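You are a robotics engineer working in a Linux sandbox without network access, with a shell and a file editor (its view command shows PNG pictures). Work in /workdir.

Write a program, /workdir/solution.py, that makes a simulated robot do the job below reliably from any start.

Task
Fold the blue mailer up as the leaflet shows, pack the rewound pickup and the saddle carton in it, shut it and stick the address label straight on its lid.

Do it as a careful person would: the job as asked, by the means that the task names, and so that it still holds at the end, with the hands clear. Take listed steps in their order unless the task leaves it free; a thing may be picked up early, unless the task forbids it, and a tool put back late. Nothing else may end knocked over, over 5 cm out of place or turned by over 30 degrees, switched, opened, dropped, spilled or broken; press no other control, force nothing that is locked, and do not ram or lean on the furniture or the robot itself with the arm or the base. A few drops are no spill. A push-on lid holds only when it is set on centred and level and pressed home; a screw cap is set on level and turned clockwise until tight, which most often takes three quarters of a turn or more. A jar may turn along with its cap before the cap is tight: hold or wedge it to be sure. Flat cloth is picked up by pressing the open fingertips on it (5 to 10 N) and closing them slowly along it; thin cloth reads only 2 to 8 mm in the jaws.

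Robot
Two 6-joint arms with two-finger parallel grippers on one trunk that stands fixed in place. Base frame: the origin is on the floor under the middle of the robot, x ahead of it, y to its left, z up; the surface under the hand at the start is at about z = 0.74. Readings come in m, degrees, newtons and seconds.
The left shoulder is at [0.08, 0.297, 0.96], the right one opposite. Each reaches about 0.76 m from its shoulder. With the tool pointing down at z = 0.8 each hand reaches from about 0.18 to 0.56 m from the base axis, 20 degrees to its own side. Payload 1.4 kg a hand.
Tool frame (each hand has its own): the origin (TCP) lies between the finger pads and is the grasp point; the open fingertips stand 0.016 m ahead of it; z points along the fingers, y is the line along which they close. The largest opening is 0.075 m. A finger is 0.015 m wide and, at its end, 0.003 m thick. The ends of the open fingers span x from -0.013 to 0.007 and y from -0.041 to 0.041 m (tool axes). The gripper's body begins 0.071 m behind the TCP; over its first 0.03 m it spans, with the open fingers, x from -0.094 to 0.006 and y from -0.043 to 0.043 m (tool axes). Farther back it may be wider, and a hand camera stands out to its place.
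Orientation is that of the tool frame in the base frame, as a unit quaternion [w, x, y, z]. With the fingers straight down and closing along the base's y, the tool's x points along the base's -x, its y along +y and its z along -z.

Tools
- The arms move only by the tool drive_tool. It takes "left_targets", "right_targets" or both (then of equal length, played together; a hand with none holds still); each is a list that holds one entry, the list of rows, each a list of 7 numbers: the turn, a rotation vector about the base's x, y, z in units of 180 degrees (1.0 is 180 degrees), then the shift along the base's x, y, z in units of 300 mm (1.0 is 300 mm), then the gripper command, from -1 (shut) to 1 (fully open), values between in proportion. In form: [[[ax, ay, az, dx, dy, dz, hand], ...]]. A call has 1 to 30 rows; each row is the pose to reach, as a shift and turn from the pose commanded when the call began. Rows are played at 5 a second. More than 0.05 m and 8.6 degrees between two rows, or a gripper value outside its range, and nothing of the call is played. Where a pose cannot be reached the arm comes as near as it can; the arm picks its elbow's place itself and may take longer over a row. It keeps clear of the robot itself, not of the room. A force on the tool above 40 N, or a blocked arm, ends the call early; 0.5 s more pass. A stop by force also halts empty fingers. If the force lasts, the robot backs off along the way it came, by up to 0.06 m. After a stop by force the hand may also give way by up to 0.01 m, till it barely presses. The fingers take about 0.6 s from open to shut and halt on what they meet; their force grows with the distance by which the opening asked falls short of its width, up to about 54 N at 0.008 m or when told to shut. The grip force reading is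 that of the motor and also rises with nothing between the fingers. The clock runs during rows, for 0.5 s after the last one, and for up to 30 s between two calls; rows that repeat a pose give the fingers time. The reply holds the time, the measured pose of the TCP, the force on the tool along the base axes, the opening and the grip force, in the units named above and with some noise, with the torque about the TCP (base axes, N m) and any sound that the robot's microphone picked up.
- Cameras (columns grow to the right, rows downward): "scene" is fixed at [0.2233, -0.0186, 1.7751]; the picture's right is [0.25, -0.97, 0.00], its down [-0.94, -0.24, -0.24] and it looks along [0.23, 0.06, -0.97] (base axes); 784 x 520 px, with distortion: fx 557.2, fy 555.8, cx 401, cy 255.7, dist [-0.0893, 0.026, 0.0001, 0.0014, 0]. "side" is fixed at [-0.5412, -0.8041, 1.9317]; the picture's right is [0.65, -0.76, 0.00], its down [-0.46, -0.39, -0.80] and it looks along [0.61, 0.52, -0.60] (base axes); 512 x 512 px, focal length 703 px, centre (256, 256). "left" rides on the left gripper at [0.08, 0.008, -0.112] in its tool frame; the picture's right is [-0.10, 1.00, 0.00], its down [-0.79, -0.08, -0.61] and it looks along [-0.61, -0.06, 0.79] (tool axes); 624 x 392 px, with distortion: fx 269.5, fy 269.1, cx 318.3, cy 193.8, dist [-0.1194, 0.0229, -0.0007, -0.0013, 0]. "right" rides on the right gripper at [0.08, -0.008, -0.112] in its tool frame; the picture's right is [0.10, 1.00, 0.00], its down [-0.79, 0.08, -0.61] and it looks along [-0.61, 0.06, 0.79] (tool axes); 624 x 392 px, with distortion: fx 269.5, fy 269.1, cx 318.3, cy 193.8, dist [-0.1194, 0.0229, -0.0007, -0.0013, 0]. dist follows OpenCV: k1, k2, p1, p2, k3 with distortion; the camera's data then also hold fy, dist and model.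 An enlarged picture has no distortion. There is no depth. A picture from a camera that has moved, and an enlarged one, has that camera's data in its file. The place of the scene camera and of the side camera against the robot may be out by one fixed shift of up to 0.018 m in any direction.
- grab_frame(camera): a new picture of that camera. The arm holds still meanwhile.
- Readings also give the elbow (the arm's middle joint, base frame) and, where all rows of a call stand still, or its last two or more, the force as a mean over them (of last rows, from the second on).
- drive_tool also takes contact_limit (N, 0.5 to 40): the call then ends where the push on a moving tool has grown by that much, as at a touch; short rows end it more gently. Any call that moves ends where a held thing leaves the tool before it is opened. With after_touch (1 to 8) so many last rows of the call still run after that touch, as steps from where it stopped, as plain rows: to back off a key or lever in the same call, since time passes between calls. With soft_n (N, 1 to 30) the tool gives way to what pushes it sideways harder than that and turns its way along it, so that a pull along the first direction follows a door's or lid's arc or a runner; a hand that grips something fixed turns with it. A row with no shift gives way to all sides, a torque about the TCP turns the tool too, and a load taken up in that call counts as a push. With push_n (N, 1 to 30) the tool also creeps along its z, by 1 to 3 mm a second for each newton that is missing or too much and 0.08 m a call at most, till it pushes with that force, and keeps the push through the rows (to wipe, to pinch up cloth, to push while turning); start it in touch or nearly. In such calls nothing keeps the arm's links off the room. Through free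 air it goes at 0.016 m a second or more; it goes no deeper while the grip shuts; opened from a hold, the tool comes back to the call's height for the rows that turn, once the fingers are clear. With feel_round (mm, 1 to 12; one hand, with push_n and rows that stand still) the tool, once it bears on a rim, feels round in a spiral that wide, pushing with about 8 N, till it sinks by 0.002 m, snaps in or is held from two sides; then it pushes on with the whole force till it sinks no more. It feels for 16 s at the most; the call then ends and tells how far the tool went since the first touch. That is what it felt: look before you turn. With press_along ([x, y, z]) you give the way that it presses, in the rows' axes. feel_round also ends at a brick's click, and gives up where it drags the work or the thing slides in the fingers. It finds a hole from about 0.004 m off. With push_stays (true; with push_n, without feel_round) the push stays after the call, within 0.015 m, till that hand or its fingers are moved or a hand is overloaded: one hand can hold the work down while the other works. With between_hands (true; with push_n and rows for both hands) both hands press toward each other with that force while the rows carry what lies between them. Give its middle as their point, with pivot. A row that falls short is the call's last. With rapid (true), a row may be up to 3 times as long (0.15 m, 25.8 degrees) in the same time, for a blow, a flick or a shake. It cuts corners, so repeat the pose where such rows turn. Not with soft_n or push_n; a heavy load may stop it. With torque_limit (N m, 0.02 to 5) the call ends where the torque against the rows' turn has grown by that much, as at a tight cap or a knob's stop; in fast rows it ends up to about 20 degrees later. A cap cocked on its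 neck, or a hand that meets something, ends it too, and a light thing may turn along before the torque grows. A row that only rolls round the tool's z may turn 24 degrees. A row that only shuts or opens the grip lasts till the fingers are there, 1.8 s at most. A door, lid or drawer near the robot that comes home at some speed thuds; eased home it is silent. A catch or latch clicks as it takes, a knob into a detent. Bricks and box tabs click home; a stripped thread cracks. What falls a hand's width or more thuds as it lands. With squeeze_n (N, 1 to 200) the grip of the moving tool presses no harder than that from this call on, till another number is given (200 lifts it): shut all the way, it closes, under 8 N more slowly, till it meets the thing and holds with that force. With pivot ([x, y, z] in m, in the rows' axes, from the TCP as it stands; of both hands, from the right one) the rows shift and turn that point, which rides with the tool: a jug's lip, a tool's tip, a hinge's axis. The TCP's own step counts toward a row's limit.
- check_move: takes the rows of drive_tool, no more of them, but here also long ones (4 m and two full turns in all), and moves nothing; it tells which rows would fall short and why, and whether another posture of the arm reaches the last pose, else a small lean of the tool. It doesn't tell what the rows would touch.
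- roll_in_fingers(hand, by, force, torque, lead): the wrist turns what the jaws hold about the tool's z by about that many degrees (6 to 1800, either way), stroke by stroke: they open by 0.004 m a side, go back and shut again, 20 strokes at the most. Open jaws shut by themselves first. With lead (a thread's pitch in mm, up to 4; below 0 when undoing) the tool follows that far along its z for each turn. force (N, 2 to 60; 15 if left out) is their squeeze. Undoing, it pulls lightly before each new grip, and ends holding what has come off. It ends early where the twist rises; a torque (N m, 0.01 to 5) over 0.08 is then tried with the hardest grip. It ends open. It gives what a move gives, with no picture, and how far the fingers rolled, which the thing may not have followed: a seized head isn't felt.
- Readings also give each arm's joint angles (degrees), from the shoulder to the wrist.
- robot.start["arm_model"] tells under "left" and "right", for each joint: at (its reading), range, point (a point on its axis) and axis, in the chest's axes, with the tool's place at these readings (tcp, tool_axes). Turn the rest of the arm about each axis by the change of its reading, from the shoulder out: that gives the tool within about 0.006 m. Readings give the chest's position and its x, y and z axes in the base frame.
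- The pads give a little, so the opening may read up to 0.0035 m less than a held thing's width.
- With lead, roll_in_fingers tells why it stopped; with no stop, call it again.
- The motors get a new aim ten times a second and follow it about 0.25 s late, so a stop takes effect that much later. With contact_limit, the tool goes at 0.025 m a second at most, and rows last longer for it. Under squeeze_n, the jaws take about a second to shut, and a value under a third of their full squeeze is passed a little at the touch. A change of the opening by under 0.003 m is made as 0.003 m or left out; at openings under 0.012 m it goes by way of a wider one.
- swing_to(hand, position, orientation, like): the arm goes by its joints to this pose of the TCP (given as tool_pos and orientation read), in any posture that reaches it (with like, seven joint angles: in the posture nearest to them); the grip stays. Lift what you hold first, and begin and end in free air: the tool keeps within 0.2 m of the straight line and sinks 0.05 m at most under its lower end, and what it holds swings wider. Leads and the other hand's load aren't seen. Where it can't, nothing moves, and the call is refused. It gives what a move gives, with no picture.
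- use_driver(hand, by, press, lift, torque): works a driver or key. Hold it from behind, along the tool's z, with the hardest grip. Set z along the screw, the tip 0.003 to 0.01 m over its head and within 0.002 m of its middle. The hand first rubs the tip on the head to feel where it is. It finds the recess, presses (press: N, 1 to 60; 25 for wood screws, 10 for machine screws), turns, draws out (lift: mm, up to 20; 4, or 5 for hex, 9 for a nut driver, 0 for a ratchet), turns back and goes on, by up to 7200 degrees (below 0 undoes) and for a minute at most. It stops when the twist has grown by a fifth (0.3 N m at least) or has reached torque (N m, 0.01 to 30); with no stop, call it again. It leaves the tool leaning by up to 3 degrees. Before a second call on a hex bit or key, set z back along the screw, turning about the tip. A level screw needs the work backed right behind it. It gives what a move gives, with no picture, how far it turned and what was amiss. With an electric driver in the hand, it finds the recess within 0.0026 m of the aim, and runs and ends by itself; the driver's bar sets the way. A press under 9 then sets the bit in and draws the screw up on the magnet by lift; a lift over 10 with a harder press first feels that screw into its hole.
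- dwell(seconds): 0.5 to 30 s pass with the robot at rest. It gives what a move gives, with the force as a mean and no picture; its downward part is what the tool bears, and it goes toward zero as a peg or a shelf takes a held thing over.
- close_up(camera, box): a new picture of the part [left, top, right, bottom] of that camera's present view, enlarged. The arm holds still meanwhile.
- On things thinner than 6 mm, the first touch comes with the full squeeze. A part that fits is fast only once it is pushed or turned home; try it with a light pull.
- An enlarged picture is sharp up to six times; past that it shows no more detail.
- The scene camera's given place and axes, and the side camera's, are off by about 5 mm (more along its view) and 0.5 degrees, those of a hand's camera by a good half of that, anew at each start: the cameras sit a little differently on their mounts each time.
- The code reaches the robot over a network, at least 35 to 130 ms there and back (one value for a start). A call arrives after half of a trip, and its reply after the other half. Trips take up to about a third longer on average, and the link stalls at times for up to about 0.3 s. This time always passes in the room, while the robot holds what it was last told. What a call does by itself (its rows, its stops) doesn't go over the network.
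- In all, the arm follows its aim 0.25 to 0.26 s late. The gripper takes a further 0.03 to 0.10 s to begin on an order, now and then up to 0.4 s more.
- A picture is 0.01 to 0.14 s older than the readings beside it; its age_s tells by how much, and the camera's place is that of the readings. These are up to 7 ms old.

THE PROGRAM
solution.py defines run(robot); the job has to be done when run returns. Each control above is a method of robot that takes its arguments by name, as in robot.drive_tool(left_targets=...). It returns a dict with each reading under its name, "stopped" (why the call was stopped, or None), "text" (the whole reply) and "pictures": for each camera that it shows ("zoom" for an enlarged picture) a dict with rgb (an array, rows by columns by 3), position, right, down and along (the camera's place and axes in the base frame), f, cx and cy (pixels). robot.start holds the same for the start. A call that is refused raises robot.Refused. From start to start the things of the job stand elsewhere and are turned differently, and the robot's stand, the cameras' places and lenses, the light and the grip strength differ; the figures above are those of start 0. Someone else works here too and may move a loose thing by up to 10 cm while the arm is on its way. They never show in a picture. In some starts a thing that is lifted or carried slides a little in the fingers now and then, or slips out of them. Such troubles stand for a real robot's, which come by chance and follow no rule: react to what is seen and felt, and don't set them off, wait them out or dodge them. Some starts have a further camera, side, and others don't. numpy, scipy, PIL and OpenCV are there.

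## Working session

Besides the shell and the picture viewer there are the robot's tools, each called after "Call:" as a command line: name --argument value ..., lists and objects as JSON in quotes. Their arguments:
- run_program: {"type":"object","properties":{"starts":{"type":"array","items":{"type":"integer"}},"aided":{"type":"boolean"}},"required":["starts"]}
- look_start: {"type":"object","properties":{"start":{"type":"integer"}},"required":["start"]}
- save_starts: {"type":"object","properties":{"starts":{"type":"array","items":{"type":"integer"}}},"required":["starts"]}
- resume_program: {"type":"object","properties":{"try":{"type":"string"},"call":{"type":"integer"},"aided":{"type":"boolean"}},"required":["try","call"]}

Start 0 reads:
time: 0.0
left_tool_pos: [0.2951, 0.2567, 0.9554]
left_orientation: [-0.007, 0.0, 1.0, -0.003]
left_wrist_force: [0.1, 0.5, -0.3]
left_wrist_torque: [-0.03, 0.02, 0.01]
left_opening: 0.075
left_grasp_force: 0.2
left_joint angles: [8.6, 3.3, 0.0, 106.9, 70.6, 89.6, 8.5]
left_elbow: [0.095, 0.2949, 1.2241]
right_tool_pos: [0.2708, -0.0317, 0.9556]
right_orientation: [0.0, -0.002, 1.0, 0.004]
right_wrist_force: [-0.2, -0.6, 0.3]
right_wrist_torque: [0.0, 0.02, -0.02]
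right_opening: 0.075
right_grasp_force: 0.1
right_joint angles: [46.4, 21.5, 0.0, 84.4, 73.7, 89.7, 46.1]
right_elbow: [0.1411, -0.2151, 1.2061]
chest position: [0.0001, 0.0001, 0.9599]
chest axes: [[1.0, 0.0004, 0.0], [-0.0004, 1.0, 0.0], [0.0, 0.0, 1.0]]
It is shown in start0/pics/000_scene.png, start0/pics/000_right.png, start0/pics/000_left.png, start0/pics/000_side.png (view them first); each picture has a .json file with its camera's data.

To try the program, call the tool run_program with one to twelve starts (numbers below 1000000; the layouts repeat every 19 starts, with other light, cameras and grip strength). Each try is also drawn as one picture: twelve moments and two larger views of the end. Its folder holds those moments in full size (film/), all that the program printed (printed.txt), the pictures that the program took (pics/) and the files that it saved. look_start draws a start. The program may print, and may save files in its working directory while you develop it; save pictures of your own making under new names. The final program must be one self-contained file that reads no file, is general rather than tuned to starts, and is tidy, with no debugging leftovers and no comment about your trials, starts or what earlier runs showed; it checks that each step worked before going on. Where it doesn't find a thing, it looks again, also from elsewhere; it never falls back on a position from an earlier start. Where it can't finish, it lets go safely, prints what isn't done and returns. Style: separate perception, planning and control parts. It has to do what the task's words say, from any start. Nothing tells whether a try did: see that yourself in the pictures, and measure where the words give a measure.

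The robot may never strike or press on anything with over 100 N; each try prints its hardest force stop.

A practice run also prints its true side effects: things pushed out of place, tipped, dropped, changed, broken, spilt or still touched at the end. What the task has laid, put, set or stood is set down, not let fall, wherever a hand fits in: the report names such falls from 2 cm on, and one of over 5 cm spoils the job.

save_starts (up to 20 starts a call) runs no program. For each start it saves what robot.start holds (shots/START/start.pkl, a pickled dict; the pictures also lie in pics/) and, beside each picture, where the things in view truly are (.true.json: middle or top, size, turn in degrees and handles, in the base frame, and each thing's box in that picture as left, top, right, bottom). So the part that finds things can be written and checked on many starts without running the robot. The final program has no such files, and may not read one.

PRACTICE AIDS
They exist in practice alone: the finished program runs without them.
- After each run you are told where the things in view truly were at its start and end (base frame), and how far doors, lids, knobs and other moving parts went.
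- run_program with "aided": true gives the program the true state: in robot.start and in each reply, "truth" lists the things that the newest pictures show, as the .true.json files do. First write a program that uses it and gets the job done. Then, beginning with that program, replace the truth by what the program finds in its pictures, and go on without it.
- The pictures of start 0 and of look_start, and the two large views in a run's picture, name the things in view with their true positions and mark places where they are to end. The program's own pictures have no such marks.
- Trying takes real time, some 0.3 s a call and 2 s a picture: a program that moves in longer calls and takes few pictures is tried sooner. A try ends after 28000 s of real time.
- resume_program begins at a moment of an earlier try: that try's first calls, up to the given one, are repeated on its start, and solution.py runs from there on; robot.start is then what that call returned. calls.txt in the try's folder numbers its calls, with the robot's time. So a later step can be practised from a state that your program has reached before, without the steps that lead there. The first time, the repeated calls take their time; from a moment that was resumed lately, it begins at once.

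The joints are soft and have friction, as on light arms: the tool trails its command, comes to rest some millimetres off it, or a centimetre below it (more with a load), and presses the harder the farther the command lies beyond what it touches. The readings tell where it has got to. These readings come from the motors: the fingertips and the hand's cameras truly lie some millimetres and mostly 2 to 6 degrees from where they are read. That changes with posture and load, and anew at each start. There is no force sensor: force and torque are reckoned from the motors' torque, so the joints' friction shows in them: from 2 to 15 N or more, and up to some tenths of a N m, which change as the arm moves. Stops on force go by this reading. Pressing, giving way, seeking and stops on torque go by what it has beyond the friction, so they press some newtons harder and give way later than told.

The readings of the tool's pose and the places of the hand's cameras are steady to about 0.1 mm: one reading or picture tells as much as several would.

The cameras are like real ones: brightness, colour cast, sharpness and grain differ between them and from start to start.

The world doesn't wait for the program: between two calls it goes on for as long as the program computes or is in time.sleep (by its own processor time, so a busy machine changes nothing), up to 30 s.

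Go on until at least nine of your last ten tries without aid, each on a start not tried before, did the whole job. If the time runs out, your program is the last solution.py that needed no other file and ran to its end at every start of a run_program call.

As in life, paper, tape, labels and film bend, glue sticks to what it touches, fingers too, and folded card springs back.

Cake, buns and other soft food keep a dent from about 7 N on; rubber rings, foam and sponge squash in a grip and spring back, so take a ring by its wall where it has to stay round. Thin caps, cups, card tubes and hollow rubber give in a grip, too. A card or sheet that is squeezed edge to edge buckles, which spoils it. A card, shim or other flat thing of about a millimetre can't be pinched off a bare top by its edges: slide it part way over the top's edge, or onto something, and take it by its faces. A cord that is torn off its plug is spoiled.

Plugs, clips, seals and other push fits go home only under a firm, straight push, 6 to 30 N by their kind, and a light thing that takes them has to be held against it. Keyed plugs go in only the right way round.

```bash
cd /workdir; ls -laR . | head -60; cat start0/pics/*.json; nproc; free -g; python3 -V
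```

```text
.:
total 16
drwxr-xr-x  4 agent agent 4096 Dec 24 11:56 .
drwxr-xr-x 22 root  root  4096 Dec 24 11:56 ..
drwxr-xr-x  2 agent agent 4096 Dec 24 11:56 pics
drwxr-xr-x  3 agent agent 4096 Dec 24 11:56 start0

./pics:
total 8
drwxr-xr-x 2 agent agent 4096 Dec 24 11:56 .
drwxr-xr-x 4 agent agent 4096 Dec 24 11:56 ..

./start0:
total 12
drwxr-xr-x 3 agent agent 4096 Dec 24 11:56 .
drwxr-xr-x 4 agent agent 4096 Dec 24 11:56 ..
drwxr-xr-x 2 agent agent 4096 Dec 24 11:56 pics

./start0/pics:
total 1776
drwxr-xr-x 2 agent agent   4096 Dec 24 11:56 .
drwxr-xr-x 3 agent agent   4096 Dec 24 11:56 ..
-rw-r--r-- 1 agent agent    276 Jan  1  1970 000_left.json
-rw-r--r-- 1 agent agent 391791 Jan  1  1970 000_left.png
-rw-r--r-- 1 agent agent    277 Jan  1  1970 000_right.json
-rw-r--r-- 1 agent agent 375429 Jan  1  1970 000_right.png
-rw-r--r-- 1 agent agent    276 Jan  1  1970 000_scene.json
-rw-r--r-- 1 agent agent 627960 Jan  1  1970 000_scene.png
-rw-r--r-- 1 agent agent    200 Jan  1  1970 000_side.json
-rw-r--r-- 1 agent agent 392053 Jan  1  1970 000_side.png
{"position": [0.216, 0.2652, 1.068], "right": [0.0993, 0.995, -0.0066], "down": [0.7951, -0.0753, 0.6018], "along": [0.5983, -0.065, -0.7987], "f": 269.5, "cx": 318.3, "cy": 193.8, "fy": 269.1, "dist": [-0.1194, 0.0229, -0.0007, -0.0013, 0], "model": "radial", "age_s": 0.046}{"position": [0.19, -0.0414, 1.0675], "right": [-0.1006, 0.9949, 0.0077], "down": [0.7869, 0.0749, 0.6125], "along": [0.6088, 0.0677, -0.7905], "f": 269.5, "cx": 318.3, "cy": 193.8, "fy": 269.1, "dist": [-0.1194, 0.0229, -0.0007, -0.0013, 0], "model": "radial", "age_s": 0.044}{"position": [0.2233, -0.0186, 1.7751], "right": [0.2486, -0.9686, 0.0], "down": [-0.9401, -0.2413, -0.2409], "along": [0.2333, 0.0599, -0.9705], "f": 557.2, "cx": 401.0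, "cy": 255.7, "fy": 555.8, "dist": [-0.0893, 0.026, 0.0001, 0.0014, 0], "model": "radial", "age_s": 0.041}{"position": [-0.5412, -0.8041, 1.9317], "right": [0.6469, -0.7625, 0.0], "down": [-0.4582, -0.3887, -0.7993], "along": [0.6095, 0.5171, -0.6009], "f": 703.4, "cx": 256.0, "cy": 256.0, "age_s": 0.052}2
               total        used        free      shared  buff/cache   available
Mem:               3           0           3           0           0           3
Swap:              0           0           0
Python 3.13.15
```

View /workdir/start0/pics/000_scene.png

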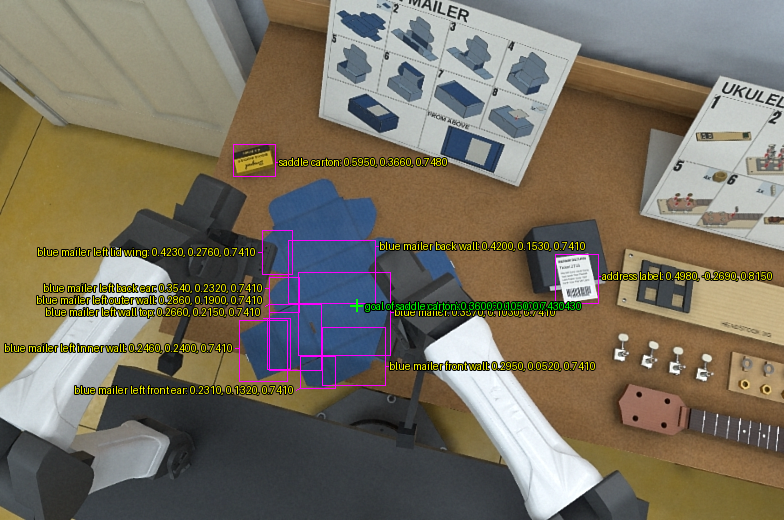

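View /workdir/start0/pics/000_right.png

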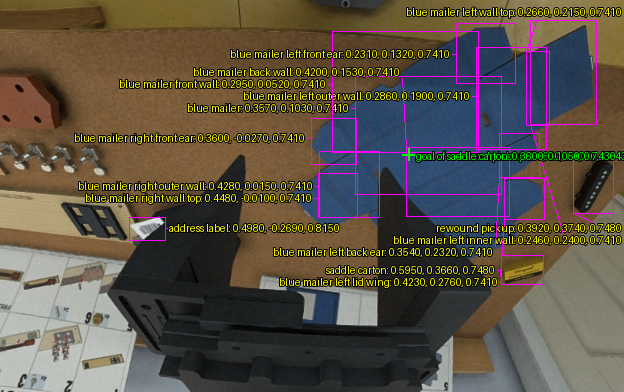

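View /workdir/start0/pics/000_left.png

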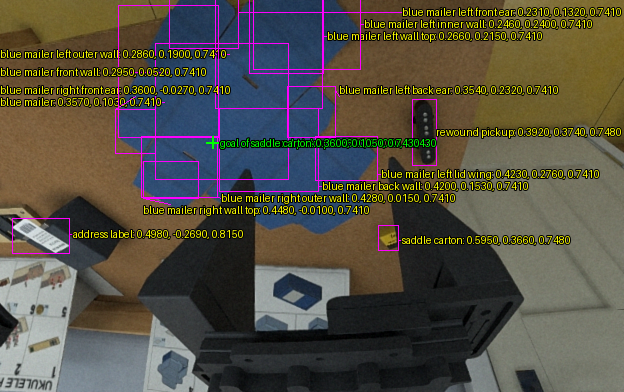

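View /workdir/start0/pics/000_side.png

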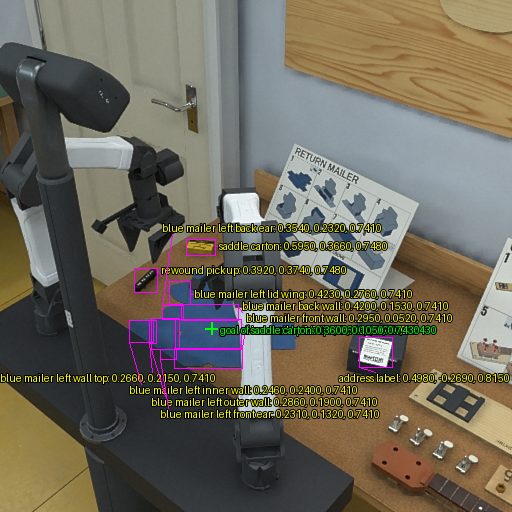

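Call:
save_starts --starts '[0,1,2,3,4,5,6,7,8,9,10,11,12,13,14,15,16,17,18]'

```text
shots/0: start.pkl, pics/000_scene.true.json, pics/000_right.true.json, pics/000_left.true.json, pics/000_side.true.json
shots/1: start.pkl, pics/000_scene.true.json, pics/000_right.true.json, pics/000_left.true.json, pics/000_side.true.json
shots/2: start.pkl, pics/000_scene.true.json, pics/000_right.true.json, pics/000_left.true.json, pics/000_side.true.json
shots/3: start.pkl, pics/000_scene.true.json, pics/000_right.true.json, pics/000_left.true.json, pics/000_side.true.json
shots/4: start.pkl, pics/000_scene.true.json, pics/000_right.true.json, pics/000_left.true.json, pics/000_side.true.json
shots/5: start.pkl, pics/000_scene.true.json, pics/000_right.true.json, pics/000_left.true.json, pics/000_side.true.json
shots/6: start.pkl, pics/000_scene.true.json, pics/000_right.true.json, pics/000_left.true.json, pics/000_side.true.json
shots/7: start.pkl, pics/000_scene.true.json, pics/000_right.true.json, pics/000_left.true.json, pics/000_side.true.json
shots/8: start.pkl, pics/000_scene.true.json, pics/000_right.true.json, pics/000_left.true.json, pics/000_side.true.json
shots/9: start.pkl, pics/000_scene.true.json, pics/000_right.true.json, pics/000_left.true.json, pics/000_side.true.json
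shots/10: start.pkl, pics/000_scene.true.json, pics/000_right.true.json, pics/000_left.true.json, pics/000_side.true.json
shots/11: start.pkl, pics/000_scene.true.json, pics/000_right.true.json, pics/000_left.true.json, pics/000_side.true.json
shots/12: start.pkl, pics/000_scene.true.json, pics/000_right.true.json, pics/000_left.true.json, pics/000_side.true.json
shots/13: start.pkl, pics/000_scene.true.json, pics/000_right.true.json, pics/000_left.true.json, pics/000_side.true.json
shots/14: start.pkl, pics/000_scene.true.json, pics/000_right.true.json, pics/000_left.true.json, pics/000_side.true.json
shots/15: start.pkl, pics/000_scene.true.json, pics/000_right.true.json, pics/000_left.true.json, pics/000_side.true.json
shots/16: start.pkl, pics/000_scene.true.json, pics/000_right.true.json, pics/000_left.true.json, pics/000_side.true.json
shots/17: start.pkl, pics/000_scene.true.json, pics/000_right.true.json, pics/000_left.true.json, pics/000_side.true.json
shots/18: start.pkl, pics/000_scene.true.json, pics/000_right.true.json, pics/000_left.true.json, pics/000_side.true.json
```

```bash
cd /workdir; ls -R shots/0; python3 -c "
import json
for c in ['scene','right']:
    d=json.load(open(f'shots/0/pics/000_{c}.true.json'))
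    if isinstance(d,list):
        for t in d: print(t)
    else: print(json.dumps(d,indent=0))
import pickle
s=pickle.load(open('shots/0/start.pkl','rb'))
for k,v in s.items():
    if k!='pictures': print(k,':',v)
for k,v in s['pictures'].items(): print(k,{a:(b if a!='rgb' else b.shape) for a,b in v.items()})
"
```

```text
shots/0:
pics
start.pkl

shots/0/pics:
000_left.json
000_left.png
000_left.true.json
000_right.json
000_right.png
000_right.true.json
000_scene.json
000_scene.png
000_scene.true.json
000_side.json
000_side.png
000_side.true.json
{
"time_s": 0.0,
"things": [
{
"name": "blue mailer",
"centre": [
0.357,
0.103,
0.741
],
"size": [
0.166,
0.103,
0.003
],
"yaw": -51.0,
"tilt": 0,
"foot_top_z": [
0.74,
0.743
],
"box": [
298,
272,
390,
355
]
},
{
"name": "rewound pickup",
"centre": [
0.392,
0.374,
0.748
],
"size": [
0.092,
0.019,
0.016
],
"yaw": -167.0,
"tilt": 0,
"foot_top_z": [
0.74,
0.756
]
},
{
"name": "blue mailer inside",
"top": [
0.36,
0.105,
0.743
],
"size": [
0.122,
0.076
],
"yaw": -51.0
},
{
"name": "saddle carton",
"centre": [
0.595,
0.366,
0.748
],
"size": [
0.072,
0.044,
0.017
],
"yaw": 119.0,
"tilt": 0,
"foot_top_z": [
0.74,
0.757
],
"box": [
233,
144,
275,
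176
]
},
{
"name": "address label",
"centre": [
0.498,
-0.269,
0.815
],
"size": [
0.06,
0.08,
0.0
],
"yaw": -68.0,
"tilt": 0,
"foot_top_z": [
0.815,
0.816
],
"box": [
555,
254,
598,
303
]
},
{
"name": "blue mailer left wall top",
"centre": [
0.266,
0.215,
0.741
],
"moves": "turns",
"axis": [
0.78,
0.63,
0.0
],
"pivot": [
0.268,
0.212,
0.741
],
"now": -0.0,
"shut_open": [
90.0,
0.0
],
"box": [
267,
318,
290,
369
]
},
{
"name": "blue mailer left inner wall",
"centre": [
0.246,
0.24,
0.741
],
"handles": [
[
0.233,
0.256,
0.741
]
],
"moves": "turns",
"axis": [
0.78,
0.63,
0.0
],
"pivot": [
0.264,
0.218,
0.741
],
"now": -0.0,
"shut_open": [
90.0,
0.0
],
"box": [
239,
320,
287,
381
]
},
{
"name": "blue mailer left outer wall",
"centre": [
0.286,
0.19,
0.741
],
"moves": "turns",
"axis": [
0.78,
0.63,
0.0
],
"pivot": [
0.305,
0.167,
0.741
],
"now": -0.0,
"shut_open": [
90.0,
0.0
],
"box": [
269,
304,
321,
370
]
},
{
"name": "blue mailer left back ear",
"centre": [
0.354,
0.232,
0.741
],
"handles": [
[
0.34,
0.243,
0.741
]
],
"moves": "turns",
"axis": [
0.78,
0.63,
0.0
],
"pivot": [
0.37,
0.216,
0.741
],
"now": 0.0,
"shut_open": [
90.0,
0.0
],
"box": [
269,
277,
299,
312
]
},
{
"name": "blue mailer right front ear",
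"centre": [
0.36,
-0.027,
0.741
],
"handles": [
[
0.374,
-0.037,
0.741
]
],
"moves": "turns",
"axis": [
-0.78,
-0.63,
0.0
],
"pivot": [
0.344,
-0.011,
0.741
],
"now": -0.0,
"shut_open": [
90.0,
0.0
]
},
{
"name": "blue mailer front wall",
"centre": [
0.295,
0.052,
0.741
],
"moves": "turns",
"axis": [
-0.63,
0.78,
0.0
],
"pivot": [
0.317,
0.07,
0.741
],
"now": 0.0,
"shut_open": [
90.0,
0.0
],
"box": [
322,
327,
385,
385
]
},
{
"name": "blue mailer left lid wing",
"centre": [
0.423,
0.276,
0.741
],
"handles": [
[
0.418,
0.297,
0.741
]
],
"moves": "turns",
"axis": [
0.78,
0.63,
0.0
],
"pivot": [
0.434,
0.258,
0.741
],
"now": 0.0,
"shut_open": [
90.0,
0.0
],
"box": [
262,
230,
292,
274
]
},
{
"name": "blue mailer left front ear",
"centre": [
0.231,
0.132,
0.741
],
"handles": [
[
0.223,
0.148,
0.741
]
],
"moves": "turns",
"axis": [
0.78,
0.63,
0.0
],
"pivot": [
0.244,
0.114,
0.741
],
"now": -0.0,
"shut_open": [
90.0,
0.0
],
"box": [
300,
356,
335,
388
]
},
{
"name": "blue mailer right outer wall",
"centre": [
0.428,
0.015,
0.741
],
"moves": "turns",
"axis": [
-0.78,
-0.63,
0.0
],
"pivot": [
0.41,
0.038,
0.741
],
"now": -0.0,
"shut_open": [
90.0,
0.0
]
},
{
"name": "blue mailer back wall",
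"centre": [
0.42,
0.153,
0.741
],
"moves": "turns",
"axis": [
0.63,
-0.78,
0.0
],
"pivot": [
0.397,
0.135,
0.741
],
"now": -0.0,
"shut_open": [
90.0,
0.0
],
"box": [
288,
240,
375,
303
]
},
{
"name": "blue mailer right wall top",
"centre": [
0.448,
-0.01,
0.741
],
"moves": "turns",
"axis": [
-0.78,
-0.63,
0.0
],
"pivot": [
0.446,
-0.007,
0.741
],
"now": -0.0,
"shut_open": [
90.0,
0.0
]
}
]
}
{
"time_s": 0.0,
"things": [
{
"name": "blue mailer",
"centre": [
0.357,
0.103,
0.741
],
"size": [
0.166,
0.103,
0.003
],
"yaw": -51.0,
"tilt": 0,
"foot_top_z": [
0.74,
0.743
],
"box": [
355,
76,
501,
194
]
},
{
"name": "rewound pickup",
"centre": [
0.392,
0.374,
0.748
],
"size": [
0.092,
0.019,
0.016
],
"yaw": -167.0,
"tilt": 0,
"foot_top_z": [
0.74,
0.756
],
"box": [
573,
159,
613,
213
]
},
{
"name": "blue mailer inside",
"top": [
0.36,
0.105,
0.743
],
"size": [
0.122,
0.076
],
"yaw": -51.0
},
{
"name": "saddle carton",
"centre": [
0.595,
0.366,
0.748
],
"size": [
0.072,
0.044,
0.017
],
"yaw": 119.0,
"tilt": 0,
"foot_top_z": [
0.74,
0.757
],
"box": [
501,
255,
543,
284
]
},
{
"name": "address label",
"centre": [
0.498,
-0.269,
0.815
],
"size": [
0.06,
0.08,
0.0
],
"yaw": -68.0,
"tilt": 0,
"foot_top_z": [
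0.815,
0.816
],
"box": [
129,
217,
165,
240
]
},
{
"name": "blue mailer left wall top",
"centre": [
0.266,
0.215,
0.741
],
"moves": "turns",
"axis": [
0.78,
0.63,
0.0
],
"pivot": [
0.268,
0.212,
0.741
],
"now": -0.0,
"shut_open": [
90.0,
0.0
],
"box": [
526,
51,
549,
125
]
},
{
"name": "blue mailer left inner wall",
"centre": [
0.246,
0.24,
0.741
],
"handles": [
[
0.233,
0.256,
0.741
]
],
"moves": "turns",
"axis": [
0.78,
0.63,
0.0
],
"pivot": [
0.264,
0.218,
0.741
],
"now": -0.0,
"shut_open": [
90.0,
0.0
],
"box": [
530,
20,
596,
124
]
},
{
"name": "blue mailer left outer wall",
"centre": [
0.286,
0.19,
0.741
],
"moves": "turns",
"axis": [
0.78,
0.63,
0.0
],
"pivot": [
0.305,
0.167,
0.741
],
"now": -0.0,
"shut_open": [
90.0,
0.0
],
"box": [
476,
47,
546,
149
]
},
{
"name": "blue mailer left back ear",
"centre": [
0.354,
0.232,
0.741
],
"handles": [
[
0.34,
0.243,
0.741
]
],
"moves": "turns",
"axis": [
0.78,
0.63,
0.0
],
"pivot": [
0.37,
0.216,
0.741
],
"now": 0.0,
"shut_open": [
90.0,
0.0
],
"box": [
499,
133,
539,
177
]
},
{
"name": "blue mailer right front ear",
"centre": [
0.36,
-0.027,
0.741
],
"handles": [
[
0.374,
-0.037,
0.741
]
],
"moves": "turns",
"axis": [
-0.78,
-0.63,
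0.0
],
"pivot": [
0.344,
-0.011,
0.741
],
"now": -0.0,
"shut_open": [
90.0,
0.0
],
"box": [
311,
118,
356,
164
]
},
{
"name": "blue mailer front wall",
"centre": [
0.295,
0.052,
0.741
],
"moves": "turns",
"axis": [
-0.63,
0.78,
0.0
],
"pivot": [
0.317,
0.07,
0.741
],
"now": 0.0,
"shut_open": [
90.0,
0.0
],
"box": [
332,
31,
478,
152
]
},
{
"name": "blue mailer left lid wing",
"centre": [
0.423,
0.276,
0.741
],
"handles": [
[
0.418,
0.297,
0.741
]
],
"moves": "turns",
"axis": [
0.78,
0.63,
0.0
],
"pivot": [
0.434,
0.258,
0.741
],
"now": 0.0,
"shut_open": [
90.0,
0.0
],
"box": [
504,
178,
544,
219
]
},
{
"name": "blue mailer left front ear",
"centre": [
0.231,
0.132,
0.741
],
"handles": [
[
0.223,
0.148,
0.741
]
],
"moves": "turns",
"axis": [
0.78,
0.63,
0.0
],
"pivot": [
0.244,
0.114,
0.741
],
"now": -0.0,
"shut_open": [
90.0,
0.0
],
"box": [
456,
23,
515,
83
]
},
{
"name": "blue mailer right outer wall",
"centre": [
0.428,
0.015,
0.741
],
"moves": "turns",
"axis": [
-0.78,
-0.63,
0.0
],
"pivot": [
0.41,
0.038,
0.741
],
"now": -0.0,
"shut_open": [
90.0,
0.0
],
"box": [
319,
151,
379,
217
]
},
{
"name": "blue mailer back wall",
"centre": [
0.42,
0.153,
0.741
],
"moves": "turns",
"axis": [
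0.63,
-0.78,
0.0
],
"pivot": [
0.397,
0.135,
0.741
],
"now": -0.0,
"shut_open": [
90.0,
0.0
],
"box": [
406,
147,
509,
216
]
},
{
"name": "blue mailer right wall top",
"centre": [
0.448,
-0.01,
0.741
],
"moves": "turns",
"axis": [
-0.78,
-0.63,
0.0
],
"pivot": [
0.446,
-0.007,
0.741
],
"now": -0.0,
"shut_open": [
90.0,
0.0
],
"box": [
318,
173,
357,
217
]
}
]
}
stopped : None
text : time: 0.0
left_tool_pos: [0.2951, 0.2567, 0.9554]
left_orientation: [-0.007, 0.0, 1.0, -0.003]
left_wrist_force: [0.1, 0.5, -0.3]
left_wrist_torque: [-0.03, 0.02, 0.01]
left_opening: 0.075
left_grasp_force: 0.2
left_joint angles: [8.6, 3.3, 0.0, 106.9, 70.6, 89.6, 8.5]
left_elbow: [0.095, 0.2949, 1.2241]
right_tool_pos: [0.2708, -0.0317, 0.9556]
right_orientation: [0.0, -0.002, 1.0, 0.004]
right_wrist_force: [-0.2, -0.6, 0.3]
right_wrist_torque: [0.0, 0.02, -0.02]
right_opening: 0.075
right_grasp_force: 0.1
right_joint angles: [46.4, 21.5, 0.0, 84.4, 73.7, 89.7, 46.1]
right_elbow: [0.1411, -0.2151, 1.2061]
chest position: [0.0001, 0.0001, 0.9599]
chest axes: [[1.0, 0.0004, 0.0], [-0.0004, 1.0, 0.0], [0.0, 0.0, 1.0]]
time : 0.0
left_tool_pos : [0.2951, 0.2567, 0.9554]
left_orientation : [-0.007, 0.0, 1.0, -0.003]
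left_wrist_force : [0.1, 0.5, -0.3]
left_wrist_torque : [-0.03, 0.02, 0.01]
left_opening : 0.075
left_grasp_force : 0.2
left_joint angles : [8.6, 3.3, 0.0, 106.9, 70.6, 89.6, 8.5]
left_elbow : [0.095, 0.2949, 1.2241]
right_tool_pos : [0.2708, -0.0317, 0.9556]
right_orientation : [0.0, -0.002, 1.0, 0.004]
right_wrist_force : [-0.2, -0.6, 0.3]
right_wrist_torque : [0.0, 0.02, -0.02]
right_opening : 0.075
right_grasp_force : 0.1
right_joint angles : [46.4, 21.5, 0.0, 84.4, 73.7, 89.7, 46.1]
right_elbow : [0.1411, -0.2151, 1.2061]
chest position : [0.0001, 0.0001, 0.9599]
chest axes : [[1.0, 0.0004, 0.0], [-0.0004, 1.0, 0.0], [0.0, 0.0, 1.0]]
arm_model : {'left': {'at': [8.61, 3.27, 0.0, 106.94, 70.56, 89.59, 8.54], 'range': [[-148.0, 173.0], [-88.0, 118.0], [0.0, 0.0], [2.0, 175.0], [-88.0, 88.0], [2.0, 178.0], [-118.0, 118.0]], 'point': [[0.06, 0.3, -0.0409], [0.0798, 0.297, 0.0], [0.0798, 0.297, 0.0], [0.0947, 0.2947, 0.2636], [0.3425, 0.2572, 0.2352], [0.3805, 0.2514, 0.1607], [0.341, 0.2572, 0.1259]], 'axis': [[0.0, 0.0, -1.0], [0.1498, 0.9887, 0.0], [0.0, 0.0, 0.0], [0.1498, 0.9887, 0.0], [0.1498, 0.9887, 0.0], [0.9886, -0.1498, -0.0135], [0.0144, 0.0051, 0.9999]], 'slides': [False, False, False, False, False, False, False], 'tcp': [0.2951, 0.2566, -0.0044], 'tool_axes': [[-0.9999, 0.0012, 0.0144], [0.0011, 1.0, -0.0051], [-0.0144, -0.0051, -0.9999]]}, 'right': {'at': [46.36, 21.54, 0.0, 84.42, 73.75, 89.66, 46.15], 'range': [[-148.0, 173.0], [-88.0, 118.0], [0.0, 0.0], [2.0, 175.0], [-88.0, 88.0], [2.0, 178.0], [-118.0, 118.0]], 'point': [[0.06, -0.3, -0.0409], [0.0738, -0.2855, 0.0], [0.0738, -0.2855, 0.0], [0.1407, -0.2154, 0.2456], [0.3146, -0.0329, 0.2359], [0.3421, -0.0041, 0.1621], [0.3149, -0.0324, 0.1266]], 'axis': [[0.0, 0.0, 1.0], [-0.7237, 0.6901, 0.0], [0.0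, 0.0, 0.0], [-0.7237, 0.6901, 0.0], [-0.7237, 0.6901, 0.0], [-0.6901, -0.7237, -0.005], [-0.0008, 0.0077, -1.0]], 'slides': [False, False, False, False, False, False, False], 'tcp': [0.2707, -0.0316, -0.0044], 'tool_axes': [[-1.0, -0.0038, 0.0008], [-0.0038, 1.0, 0.0077], [-0.0008, 0.0077, -1.0]]}}
scene {'position': array([ 0.2233, -0.0186,  1.7751]), 'right': array([ 0.2486, -0.9686,  0.    ]), 'down': array([-0.9401, -0.2413, -0.2409]), 'along': array([ 0.2333,  0.0599, -0.9705]), 'f': 557.2, 'cx': 401.0, 'cy': 255.7, 'fy': 555.8, 'dist': array([-0.0893,  0.026 ,  0.0001,  0.0014,  0.    ]), 'model': 'radial', 'age_s': 0.041, 'rgb': (520, 784, 3)}
right {'position': array([ 0.19  , -0.0414,  1.0675]), 'right': array([-0.1006,  0.9949,  0.0077]), 'down': array([0.7869, 0.0749, 0.6125]), 'along': array([ 0.6088,  0.0677, -0.7905]), 'f': 269.5, 'cx': 318.3, 'cy': 193.8, 'fy': 269.1, 'dist': array([-0.1194,  0.0229, -0.0007, -0.0013,  0.    ]), 'model': 'radial', 'age_s': 0.044, 'rgb': (392, 624, 3)}
left {'position': array([0.216 , 0.2652, 1.068 ]), 'right': array([ 0.0993,  0.995 , -0.0066]), 'down': array([ 0.7951, -0.0753,  0.6018]), 'along': array([ 0.5983, -0.065 , -0.7987]), 'f': 269.5, 'cx': 318.3, 'cy': 193.8, 'fy': 269.1, 'dist': array([-0.1194,  0.0229, -0.0007, -0.0013,  0.    ]), 'model': 'radial', 'age_s': 0.046, 'rgb': (392, 624, 3)}
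side {'position': array([-0.5412, -0.8041,  1.9317]), 'right': array([ 0.6469, -0.7625,  0.    ]), 'down': array([-0.4582, -0.3887, -0.7993]), 'along': array([ 0.6095,  0.5171, -0.6009]), 'f': 703.4, 'cx': 256.0, 'cy': 256.0, 'age_s': 0.052, 'rgb': (512, 512, 3)}
```

```bash
cd /workdir; mkdir -p dev; python3 -c "
import pickle,cv2,numpy as np
ims=[]
for i in range(19):
    s=pickle.load(open(f'shots/{i}/start.pkl','rb'))
    im=s['pictures']['scene']['rgb'][:,:,::-1].copy()
    cv2.putText(im,str(i),(10,40),0,1.2,(0,0,255),3)
    ims.append(im)
    print(i,im.shape,[ (k,v['rgb'].shape,round(v['f'])) for k,v in s['pictures'].items()], s['pictures']['scene']['position'], s['left_tool_pos'], s['right_tool_pos'])
ims=[cv2.resize(i,(784,520)) for i in ims]
ims.append(np.zeros_like(ims[0]))
for k in range(0,20,4):
    g=np.vstack([np.hstack(ims[k:k+2]),np.hstack(ims[k+2:k+4])])
    cv2.imwrite(f'dev/sc{k//4}.png',g)
"
python3 -c "
import json,glob
for i in range(19):
    T={}
    for f in glob.glob(f'/workdir/shots/{i}/pics/*.true.json'):
        for t in json.load(open(f))['things']: T[t['name']]=t
    print(i)
    for n in ['blue mailer','rewound pickup','saddle carton','address label']:
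        t=T.get(n)
        print('   ',n,t and (t['centre'],t['size'],t['yaw'],t['tilt']))
    print('    others',[n for n in T if not n.startswith('blue mailer') and n not in ['rewound pickup','saddle carton','address label']])
"
```

```text
0 (520, 784, 3) [('scene', (520, 784, 3), 557), ('right', (392, 624, 3), 270), ('left', (392, 624, 3), 270), ('side', (512, 512, 3), 703)] [ 0.2233 -0.0186  1.7751] [0.2951, 0.2567, 0.9554] [0.2708, -0.0317, 0.9556]
1 (520, 784, 3) [('scene', (520, 784, 3), 588), ('right', (392, 624, 3), 270), ('left', (392, 624, 3), 270), ('side', (512, 512, 3), 613)] [ 0.0271 -0.2712  1.7188] [0.3111, 0.1126, 0.9561] [0.3558, -0.1705, 0.9552]
2 (520, 784, 3) [('scene', (520, 784, 3), 506), ('right', (392, 624, 3), 270), ('left', (392, 624, 3), 270), ('side', (512, 512, 3), 472)] [0.2293 0.0126 1.7456] [0.345, 0.2678, 0.9556] [0.2704, -0.0418, 0.955]
3 (520, 784, 3) [('scene', (520, 784, 3), 651), ('right', (392, 624, 3), 270), ('left', (392, 624, 3), 270), ('side', (512, 512, 3), 656)] [-0.0048 -0.0137  2.1568] [0.2976, 0.4086, 0.9957] [0.2925, -0.2641, 0.9551]
4 (520, 784, 3) [('scene', (520, 784, 3), 610), ('right', (392, 624, 3), 270), ('left', (392, 624, 3), 270), ('side', (512, 512, 3), 470)] [ 0.1014 -0.2223  1.7245] [0.3182, 0.099, 0.9555] [0.2511, -0.1087, 1.0161]
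5 (520, 784, 3) [('scene', (520, 784, 3), 549), ('right', (392, 624, 3), 270), ('left', (392, 624, 3), 270), ('side', (512, 512, 3), 703)] [ 0.1703 -0.0185  1.7272] [0.304, 0.248, 1.0191] [0.2712, -0.0327, 0.9553]
6 (520, 784, 3) [('scene', (520, 784, 3), 644), ('right', (392, 624, 3), 270), ('left', (392, 624, 3), 270), ('side', (512, 512, 3), 703)] [ 0.214  -0.1791  1.7523] [0.3238, 0.0776, 0.9561] [0.3241, -0.2248, 0.9553]
7 (520, 784, 3) [('scene', (520, 784, 3), 466), ('right', (392, 624, 3), 270), ('left', (392, 624, 3), 270), ('side', (512, 512, 3), 538)] [ 0.0848 -0.0239  1.7356] [0.2883, 0.169, 0.9876] [0.2678, -0.0557, 0.9551]
8 (520, 784, 3) [('scene', (520, 784, 3), 505), ('right', (392, 624, 3), 270), ('left', (392, 624, 3), 270), ('side', (512, 512, 3), 493)] [ 0.1531 -0.0381  1.722 ] [0.3059, 0.1312, 0.9966] [0.3125, -0.1127, 0.9819]
9 (520, 784, 3) [('scene', (520, 784, 3), 549), ('right', (392, 624, 3), 270), ('left', (392, 624, 3), 270), ('side', (512, 512, 3), 687)] [0.0916 0.0336 1.7138] [0.3579, 0.1651, 0.9551] [0.3205, -0.0903, 0.9552]
10 (520, 784, 3) [('scene', (520, 784, 3), 454), ('right', (392, 624, 3), 270), ('left', (392, 624, 3), 270), ('side', (512, 512, 3), 442)] [ 0.5305 -0.2033  1.7385] [0.2688, 0.0479, 1.0038] [0.3609, -0.2909, 0.9556]
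11 (520, 784, 3) [('scene', (520, 784, 3), 448), ('right', (392, 624, 3), 270), ('left', (392, 624, 3), 270), ('side', (512, 512, 3), 538)] [ 0.1605 -0.3176  1.703 ] [0.2683, 0.0501, 0.9551] [0.2947, -0.262, 0.9778]
12 (520, 784, 3) [('scene', (520, 784, 3), 651), ('right', (392, 624, 3), 270), ('left', (392, 624, 3), 270), ('side', (512, 512, 3), 677)] [ 0.0036 -0.0234  2.0571] [0.3125, 0.1131, 0.9548] [0.2561, -0.0917, 1.0009]
13 (520, 784, 3) [('scene', (520, 784, 3), 418), ('right', (392, 624, 3), 270), ('left', (392, 624, 3), 270), ('side', (512, 512, 3), 703)] [ 0.2495 -0.1716  1.701 ] [0.2631, 0.0718, 0.9828] [0.3495, -0.1828, 0.9549]
14 (520, 784, 3) [('scene', (520, 784, 3), 600), ('right', (392, 624, 3), 270), ('left', (392, 624, 3), 270), ('side', (512, 512, 3), 546)] [ 0.1088 -0.229   1.7185] [0.2553, 0.0925, 1.001] [0.3297, -0.2153, 0.9554]
15 (520, 784, 3) [('scene', (520, 784, 3), 591), ('right', (392, 624, 3), 270), ('left', (392, 624, 3), 270), ('side', (512, 512, 3), 703)] [ 0.191  -0.0368  1.7023] [0.3248, 0.2257, 1.0037] [0.2666, -0.0567, 0.9975]
16 (520, 784, 3) [('scene', (520, 784, 3), 651), ('right', (392, 624, 3), 270), ('left', (392, 624, 3), 270), ('side', (512, 512, 3), 676)] [-0.0668 -0.1443  2.034 ] [0.3505, 0.1812, 0.9555] [0.2548, -0.0966, 1.0047]
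17 (520, 784, 3) [('scene', (520, 784, 3), 571), ('right', (392, 624, 3), 270), ('left', (392, 624, 3), 270), ('side', (512, 512, 3), 703)] [0.1052 0.2264 1.8046] [0.2736, 0.446, 1.0198] [0.3444, -0.1921, 0.9551]
18 (520, 784, 3) [('scene', (520, 784, 3), 392), ('right', (392, 624, 3), 270), ('left', (392, 624, 3), 270), ('side', (512, 512, 3), 586)] [0.2064 0.0627 1.7451] [0.3183, 0.103, 0.9551] [0.3049, -0.1358, 0.9556]
0
    blue mailer ([0.357, 0.103, 0.741], [0.166, 0.103, 0.003], -51.0, 0)
    rewound pickup ([0.392, 0.374, 0.748], [0.092, 0.019, 0.016], -167.0, 0)
    saddle carton ([0.595, 0.366, 0.748], [0.072, 0.044, 0.017], 119.0, 0)
    address label ([0.498, -0.269, 0.815], [0.06, 0.08, 0.0], -68.0, 0)
    others []
1
    blue mailer ([0.305, -0.059, 0.741], [0.166, 0.103, 0.003], -92.0, 0)
    rewound pickup ([0.241, 0.216, 0.748], [0.092, 0.019, 0.016], -56.0, 0)
    saddle carton ([0.501, 0.115, 0.748], [0.072, 0.044, 0.017], 38.0, 0)
    address label ([0.454, -0.279, 0.815], [0.06, 0.08, 0.0], -86.0, 0)
    others []
2
    blue mailer ([0.294, 0.069, 0.741], [0.166, 0.103, 0.003], -58.0, 0)
    rewound pickup ([0.482, 0.354, 0.748], [0.092, 0.019, 0.016], -13.0, 0)
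    saddle carton ([0.517, 0.279, 0.748], [0.072, 0.044, 0.017], 140.0, 0)
    address label ([0.398, -0.275, 0.815], [0.06, 0.08, 0.0], -72.0, 0)
    others []
3
    blue mailer ([0.355, -0.138, 0.741], [0.166, 0.103, 0.003], -66.0, 0)
    rewound pickup ([0.29, 0.15, 0.748], [0.092, 0.019, 0.016], 126.0, 0)
    saddle carton ([0.476, 0.147, 0.748], [0.072, 0.044, 0.017], 41.0, 0)
    address label ([0.341, -0.446, 0.815], [0.06, 0.08, 0.0], -94.0, 0)
    others ['label feeder']
4
    blue mailer ([0.249, -0.065, 0.741], [0.166, 0.103, 0.003], -64.0, 0)
    rewound pickup ([0.239, 0.236, 0.748], [0.092, 0.019, 0.016], -141.0, 0)
    saddle carton ([0.41, 0.232, 0.748], [0.072, 0.044, 0.017], 154.0, 0)
    address label ([0.377, -0.342, 0.815], [0.06, 0.08, 0.0], -82.0, 0)
    others []
5
    blue mailer ([0.334, 0.133, 0.741], [0.166, 0.103, 0.003], -96.0, 0)
    rewound pickup ([0.461, 0.262, 0.748], [0.092, 0.019, 0.016], -91.0, 0)
    saddle carton ([0.584, 0.284, 0.748], [0.072, 0.044, 0.017], -14.0, 0)
    address label ([0.502, -0.212, 0.815], [0.06, 0.08, 0.0], -93.0, 0)
    others []
6
    blue mailer ([0.386, -0.112, 0.741], [0.166, 0.103, 0.003], -69.0, 0)
    rewound pickup ([0.363, 0.195, 0.748], [0.092, 0.019, 0.016], -5.0, 0)
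    saddle carton ([0.483, 0.137, 0.748], [0.072, 0.044, 0.017], -30.0, 0)
    address label ([0.448, -0.36, 0.815], [0.06, 0.08, 0.0], -127.0, 0)
    others []
7
    blue mailer ([0.234, -0.015, 0.741], [0.166, 0.103, 0.003], -70.0, 0)
    rewound pickup ([0.356, 0.325, 0.748], [0.092, 0.019, 0.016], 11.0, 0)
    saddle carton ([0.481, 0.313, 0.748], [0.072, 0.044, 0.017], -137.0, 0)
    address label ([0.423, -0.294, 0.815], [0.06, 0.08, 0.0], -74.0, 0)
    others []
8
    blue mailer ([0.258, -0.054, 0.741], [0.166, 0.103, 0.003], -79.0, 0)
    rewound pickup ([0.235, 0.252, 0.748], [0.092, 0.019, 0.016], 64.0, 0)
    saddle carton ([0.401, 0.166, 0.748], [0.072, 0.044, 0.017], -123.0, 0)
    address label ([0.431, -0.236, 0.815], [0.06, 0.08, 0.0], -83.0, 0)
    others []
9
    blue mailer ([0.307, 0.011, 0.741], [0.166, 0.103, 0.003], -108.0, 0)
    rewound pickup ([0.335, 0.272, 0.748], [0.092, 0.019, 0.016], 177.0, 0)
    saddle carton ([0.468, 0.183, 0.748], [0.072, 0.044, 0.017], 98.0, 0)
    address label ([0.476, -0.243, 0.815], [0.06, 0.08, 0.0], -107.0, 0)
    others []
10
    blue mailer ([0.341, -0.142, 0.741], [0.166, 0.103, 0.003], -83.0, 0)
    rewound pickup ([0.349, 0.169, 0.748], [0.092, 0.019, 0.016], 118.0, 0)
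    saddle carton ([0.472, 0.221, 0.748], [0.072, 0.044, 0.017], 7.0, 0)
    address label ([0.416, -0.404, 0.815], [0.06, 0.08, 0.0], -108.0, 0)
    others ['label feeder']
11
    blue mailer ([0.271, -0.125, 0.741], [0.166, 0.103, 0.003], -92.0, 0)
    rewound pickup ([0.471, 0.079, 0.748], [0.092, 0.019, 0.016], -150.0, 0)
    saddle carton ([0.316, 0.155, 0.748], [0.072, 0.044, 0.017], 56.0, 0)
    address label ([0.349, -0.418, 0.815], [0.06, 0.08, 0.0], -95.0, 0)
    others []
12
    blue mailer ([0.347, -0.046, 0.741], [0.166, 0.103, 0.003], -111.0, 0)
    rewound pickup ([0.39, 0.183, 0.748], [0.092, 0.019, 0.016], 9.0, 0)
    saddle carton ([0.258, 0.172, 0.748], [0.072, 0.044, 0.017], 164.0, 0)
    address label ([0.451, -0.28, 0.815], [0.06, 0.08, 0.0], -110.0, 0)
    others []
13
    blue mailer ([0.339, -0.041, 0.741], [0.166, 0.103, 0.003], -117.0, 0)
    rewound pickup ([0.551, 0.029, 0.748], [0.092, 0.019, 0.016], 177.0, 0)
    saddle carton ([0.54, 0.128, 0.748], [0.072, 0.044, 0.017], 42.0, 0)
    address label ([0.531, -0.35, 0.815], [0.06, 0.08, 0.0], -70.0, 0)
    others []
14
    blue mailer ([0.235, -0.054, 0.741], [0.166, 0.103, 0.003], -108.0, 0)
    rewound pickup ([0.215, 0.17, 0.748], [0.092, 0.019, 0.016], -7.0, 0)
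    saddle carton ([0.446, 0.203, 0.748], [0.072, 0.044, 0.017], 12.0, 0)
    address label ([0.396, -0.363, 0.815], [0.06, 0.08, 0.0], -69.0, 0)
    others ['label feeder']
15
    blue mailer ([0.312, 0.057, 0.741], [0.166, 0.103, 0.003], -84.0, 0)
    rewound pickup ([0.512, 0.257, 0.748], [0.092, 0.019, 0.016], 128.0, 0)
    saddle carton ([0.447, 0.356, 0.748], [0.072, 0.044, 0.017], -176.0, 0)
    address label ([0.431, -0.232, 0.815], [0.06, 0.08, 0.0], -78.0, 0)
    others []
16
    blue mailer ([0.361, -0.071, 0.741], [0.166, 0.103, 0.003], -62.0, 0)
    rewound pickup ([0.431, 0.227, 0.748], [0.092, 0.019, 0.016], -179.0, 0)
    saddle carton ([0.318, 0.274, 0.748], [0.072, 0.044, 0.017], -17.0, 0)
    address label ([0.531, -0.311, 0.815], [0.06, 0.08, 0.0], -76.0, 0)
    others []
17
    blue mailer ([0.303, -0.025, 0.741], [0.166, 0.103, 0.003], -128.0, 0)
    rewound pickup ([0.489, 0.219, 0.748], [0.092, 0.019, 0.016], 11.0, 0)
    saddle carton ([0.533, 0.124, 0.748], [0.072, 0.044, 0.017], -135.0, 0)
    address label ([0.324, -0.438, 0.815], [0.06, 0.08, 0.0], -97.0, 0)
    others []
18
    blue mailer ([0.257, -0.076, 0.741], [0.166, 0.103, 0.003], -87.0, 0)
    rewound pickup ([0.213, 0.219, 0.748], [0.092, 0.019, 0.016], -90.0, 0)
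    saddle carton ([0.5, 0.197, 0.748], [0.072, 0.044, 0.017], 83.0, 0)
    address label ([0.42, -0.252, 0.815], [0.06, 0.08, 0.0], -108.0, 0)
    others []
```

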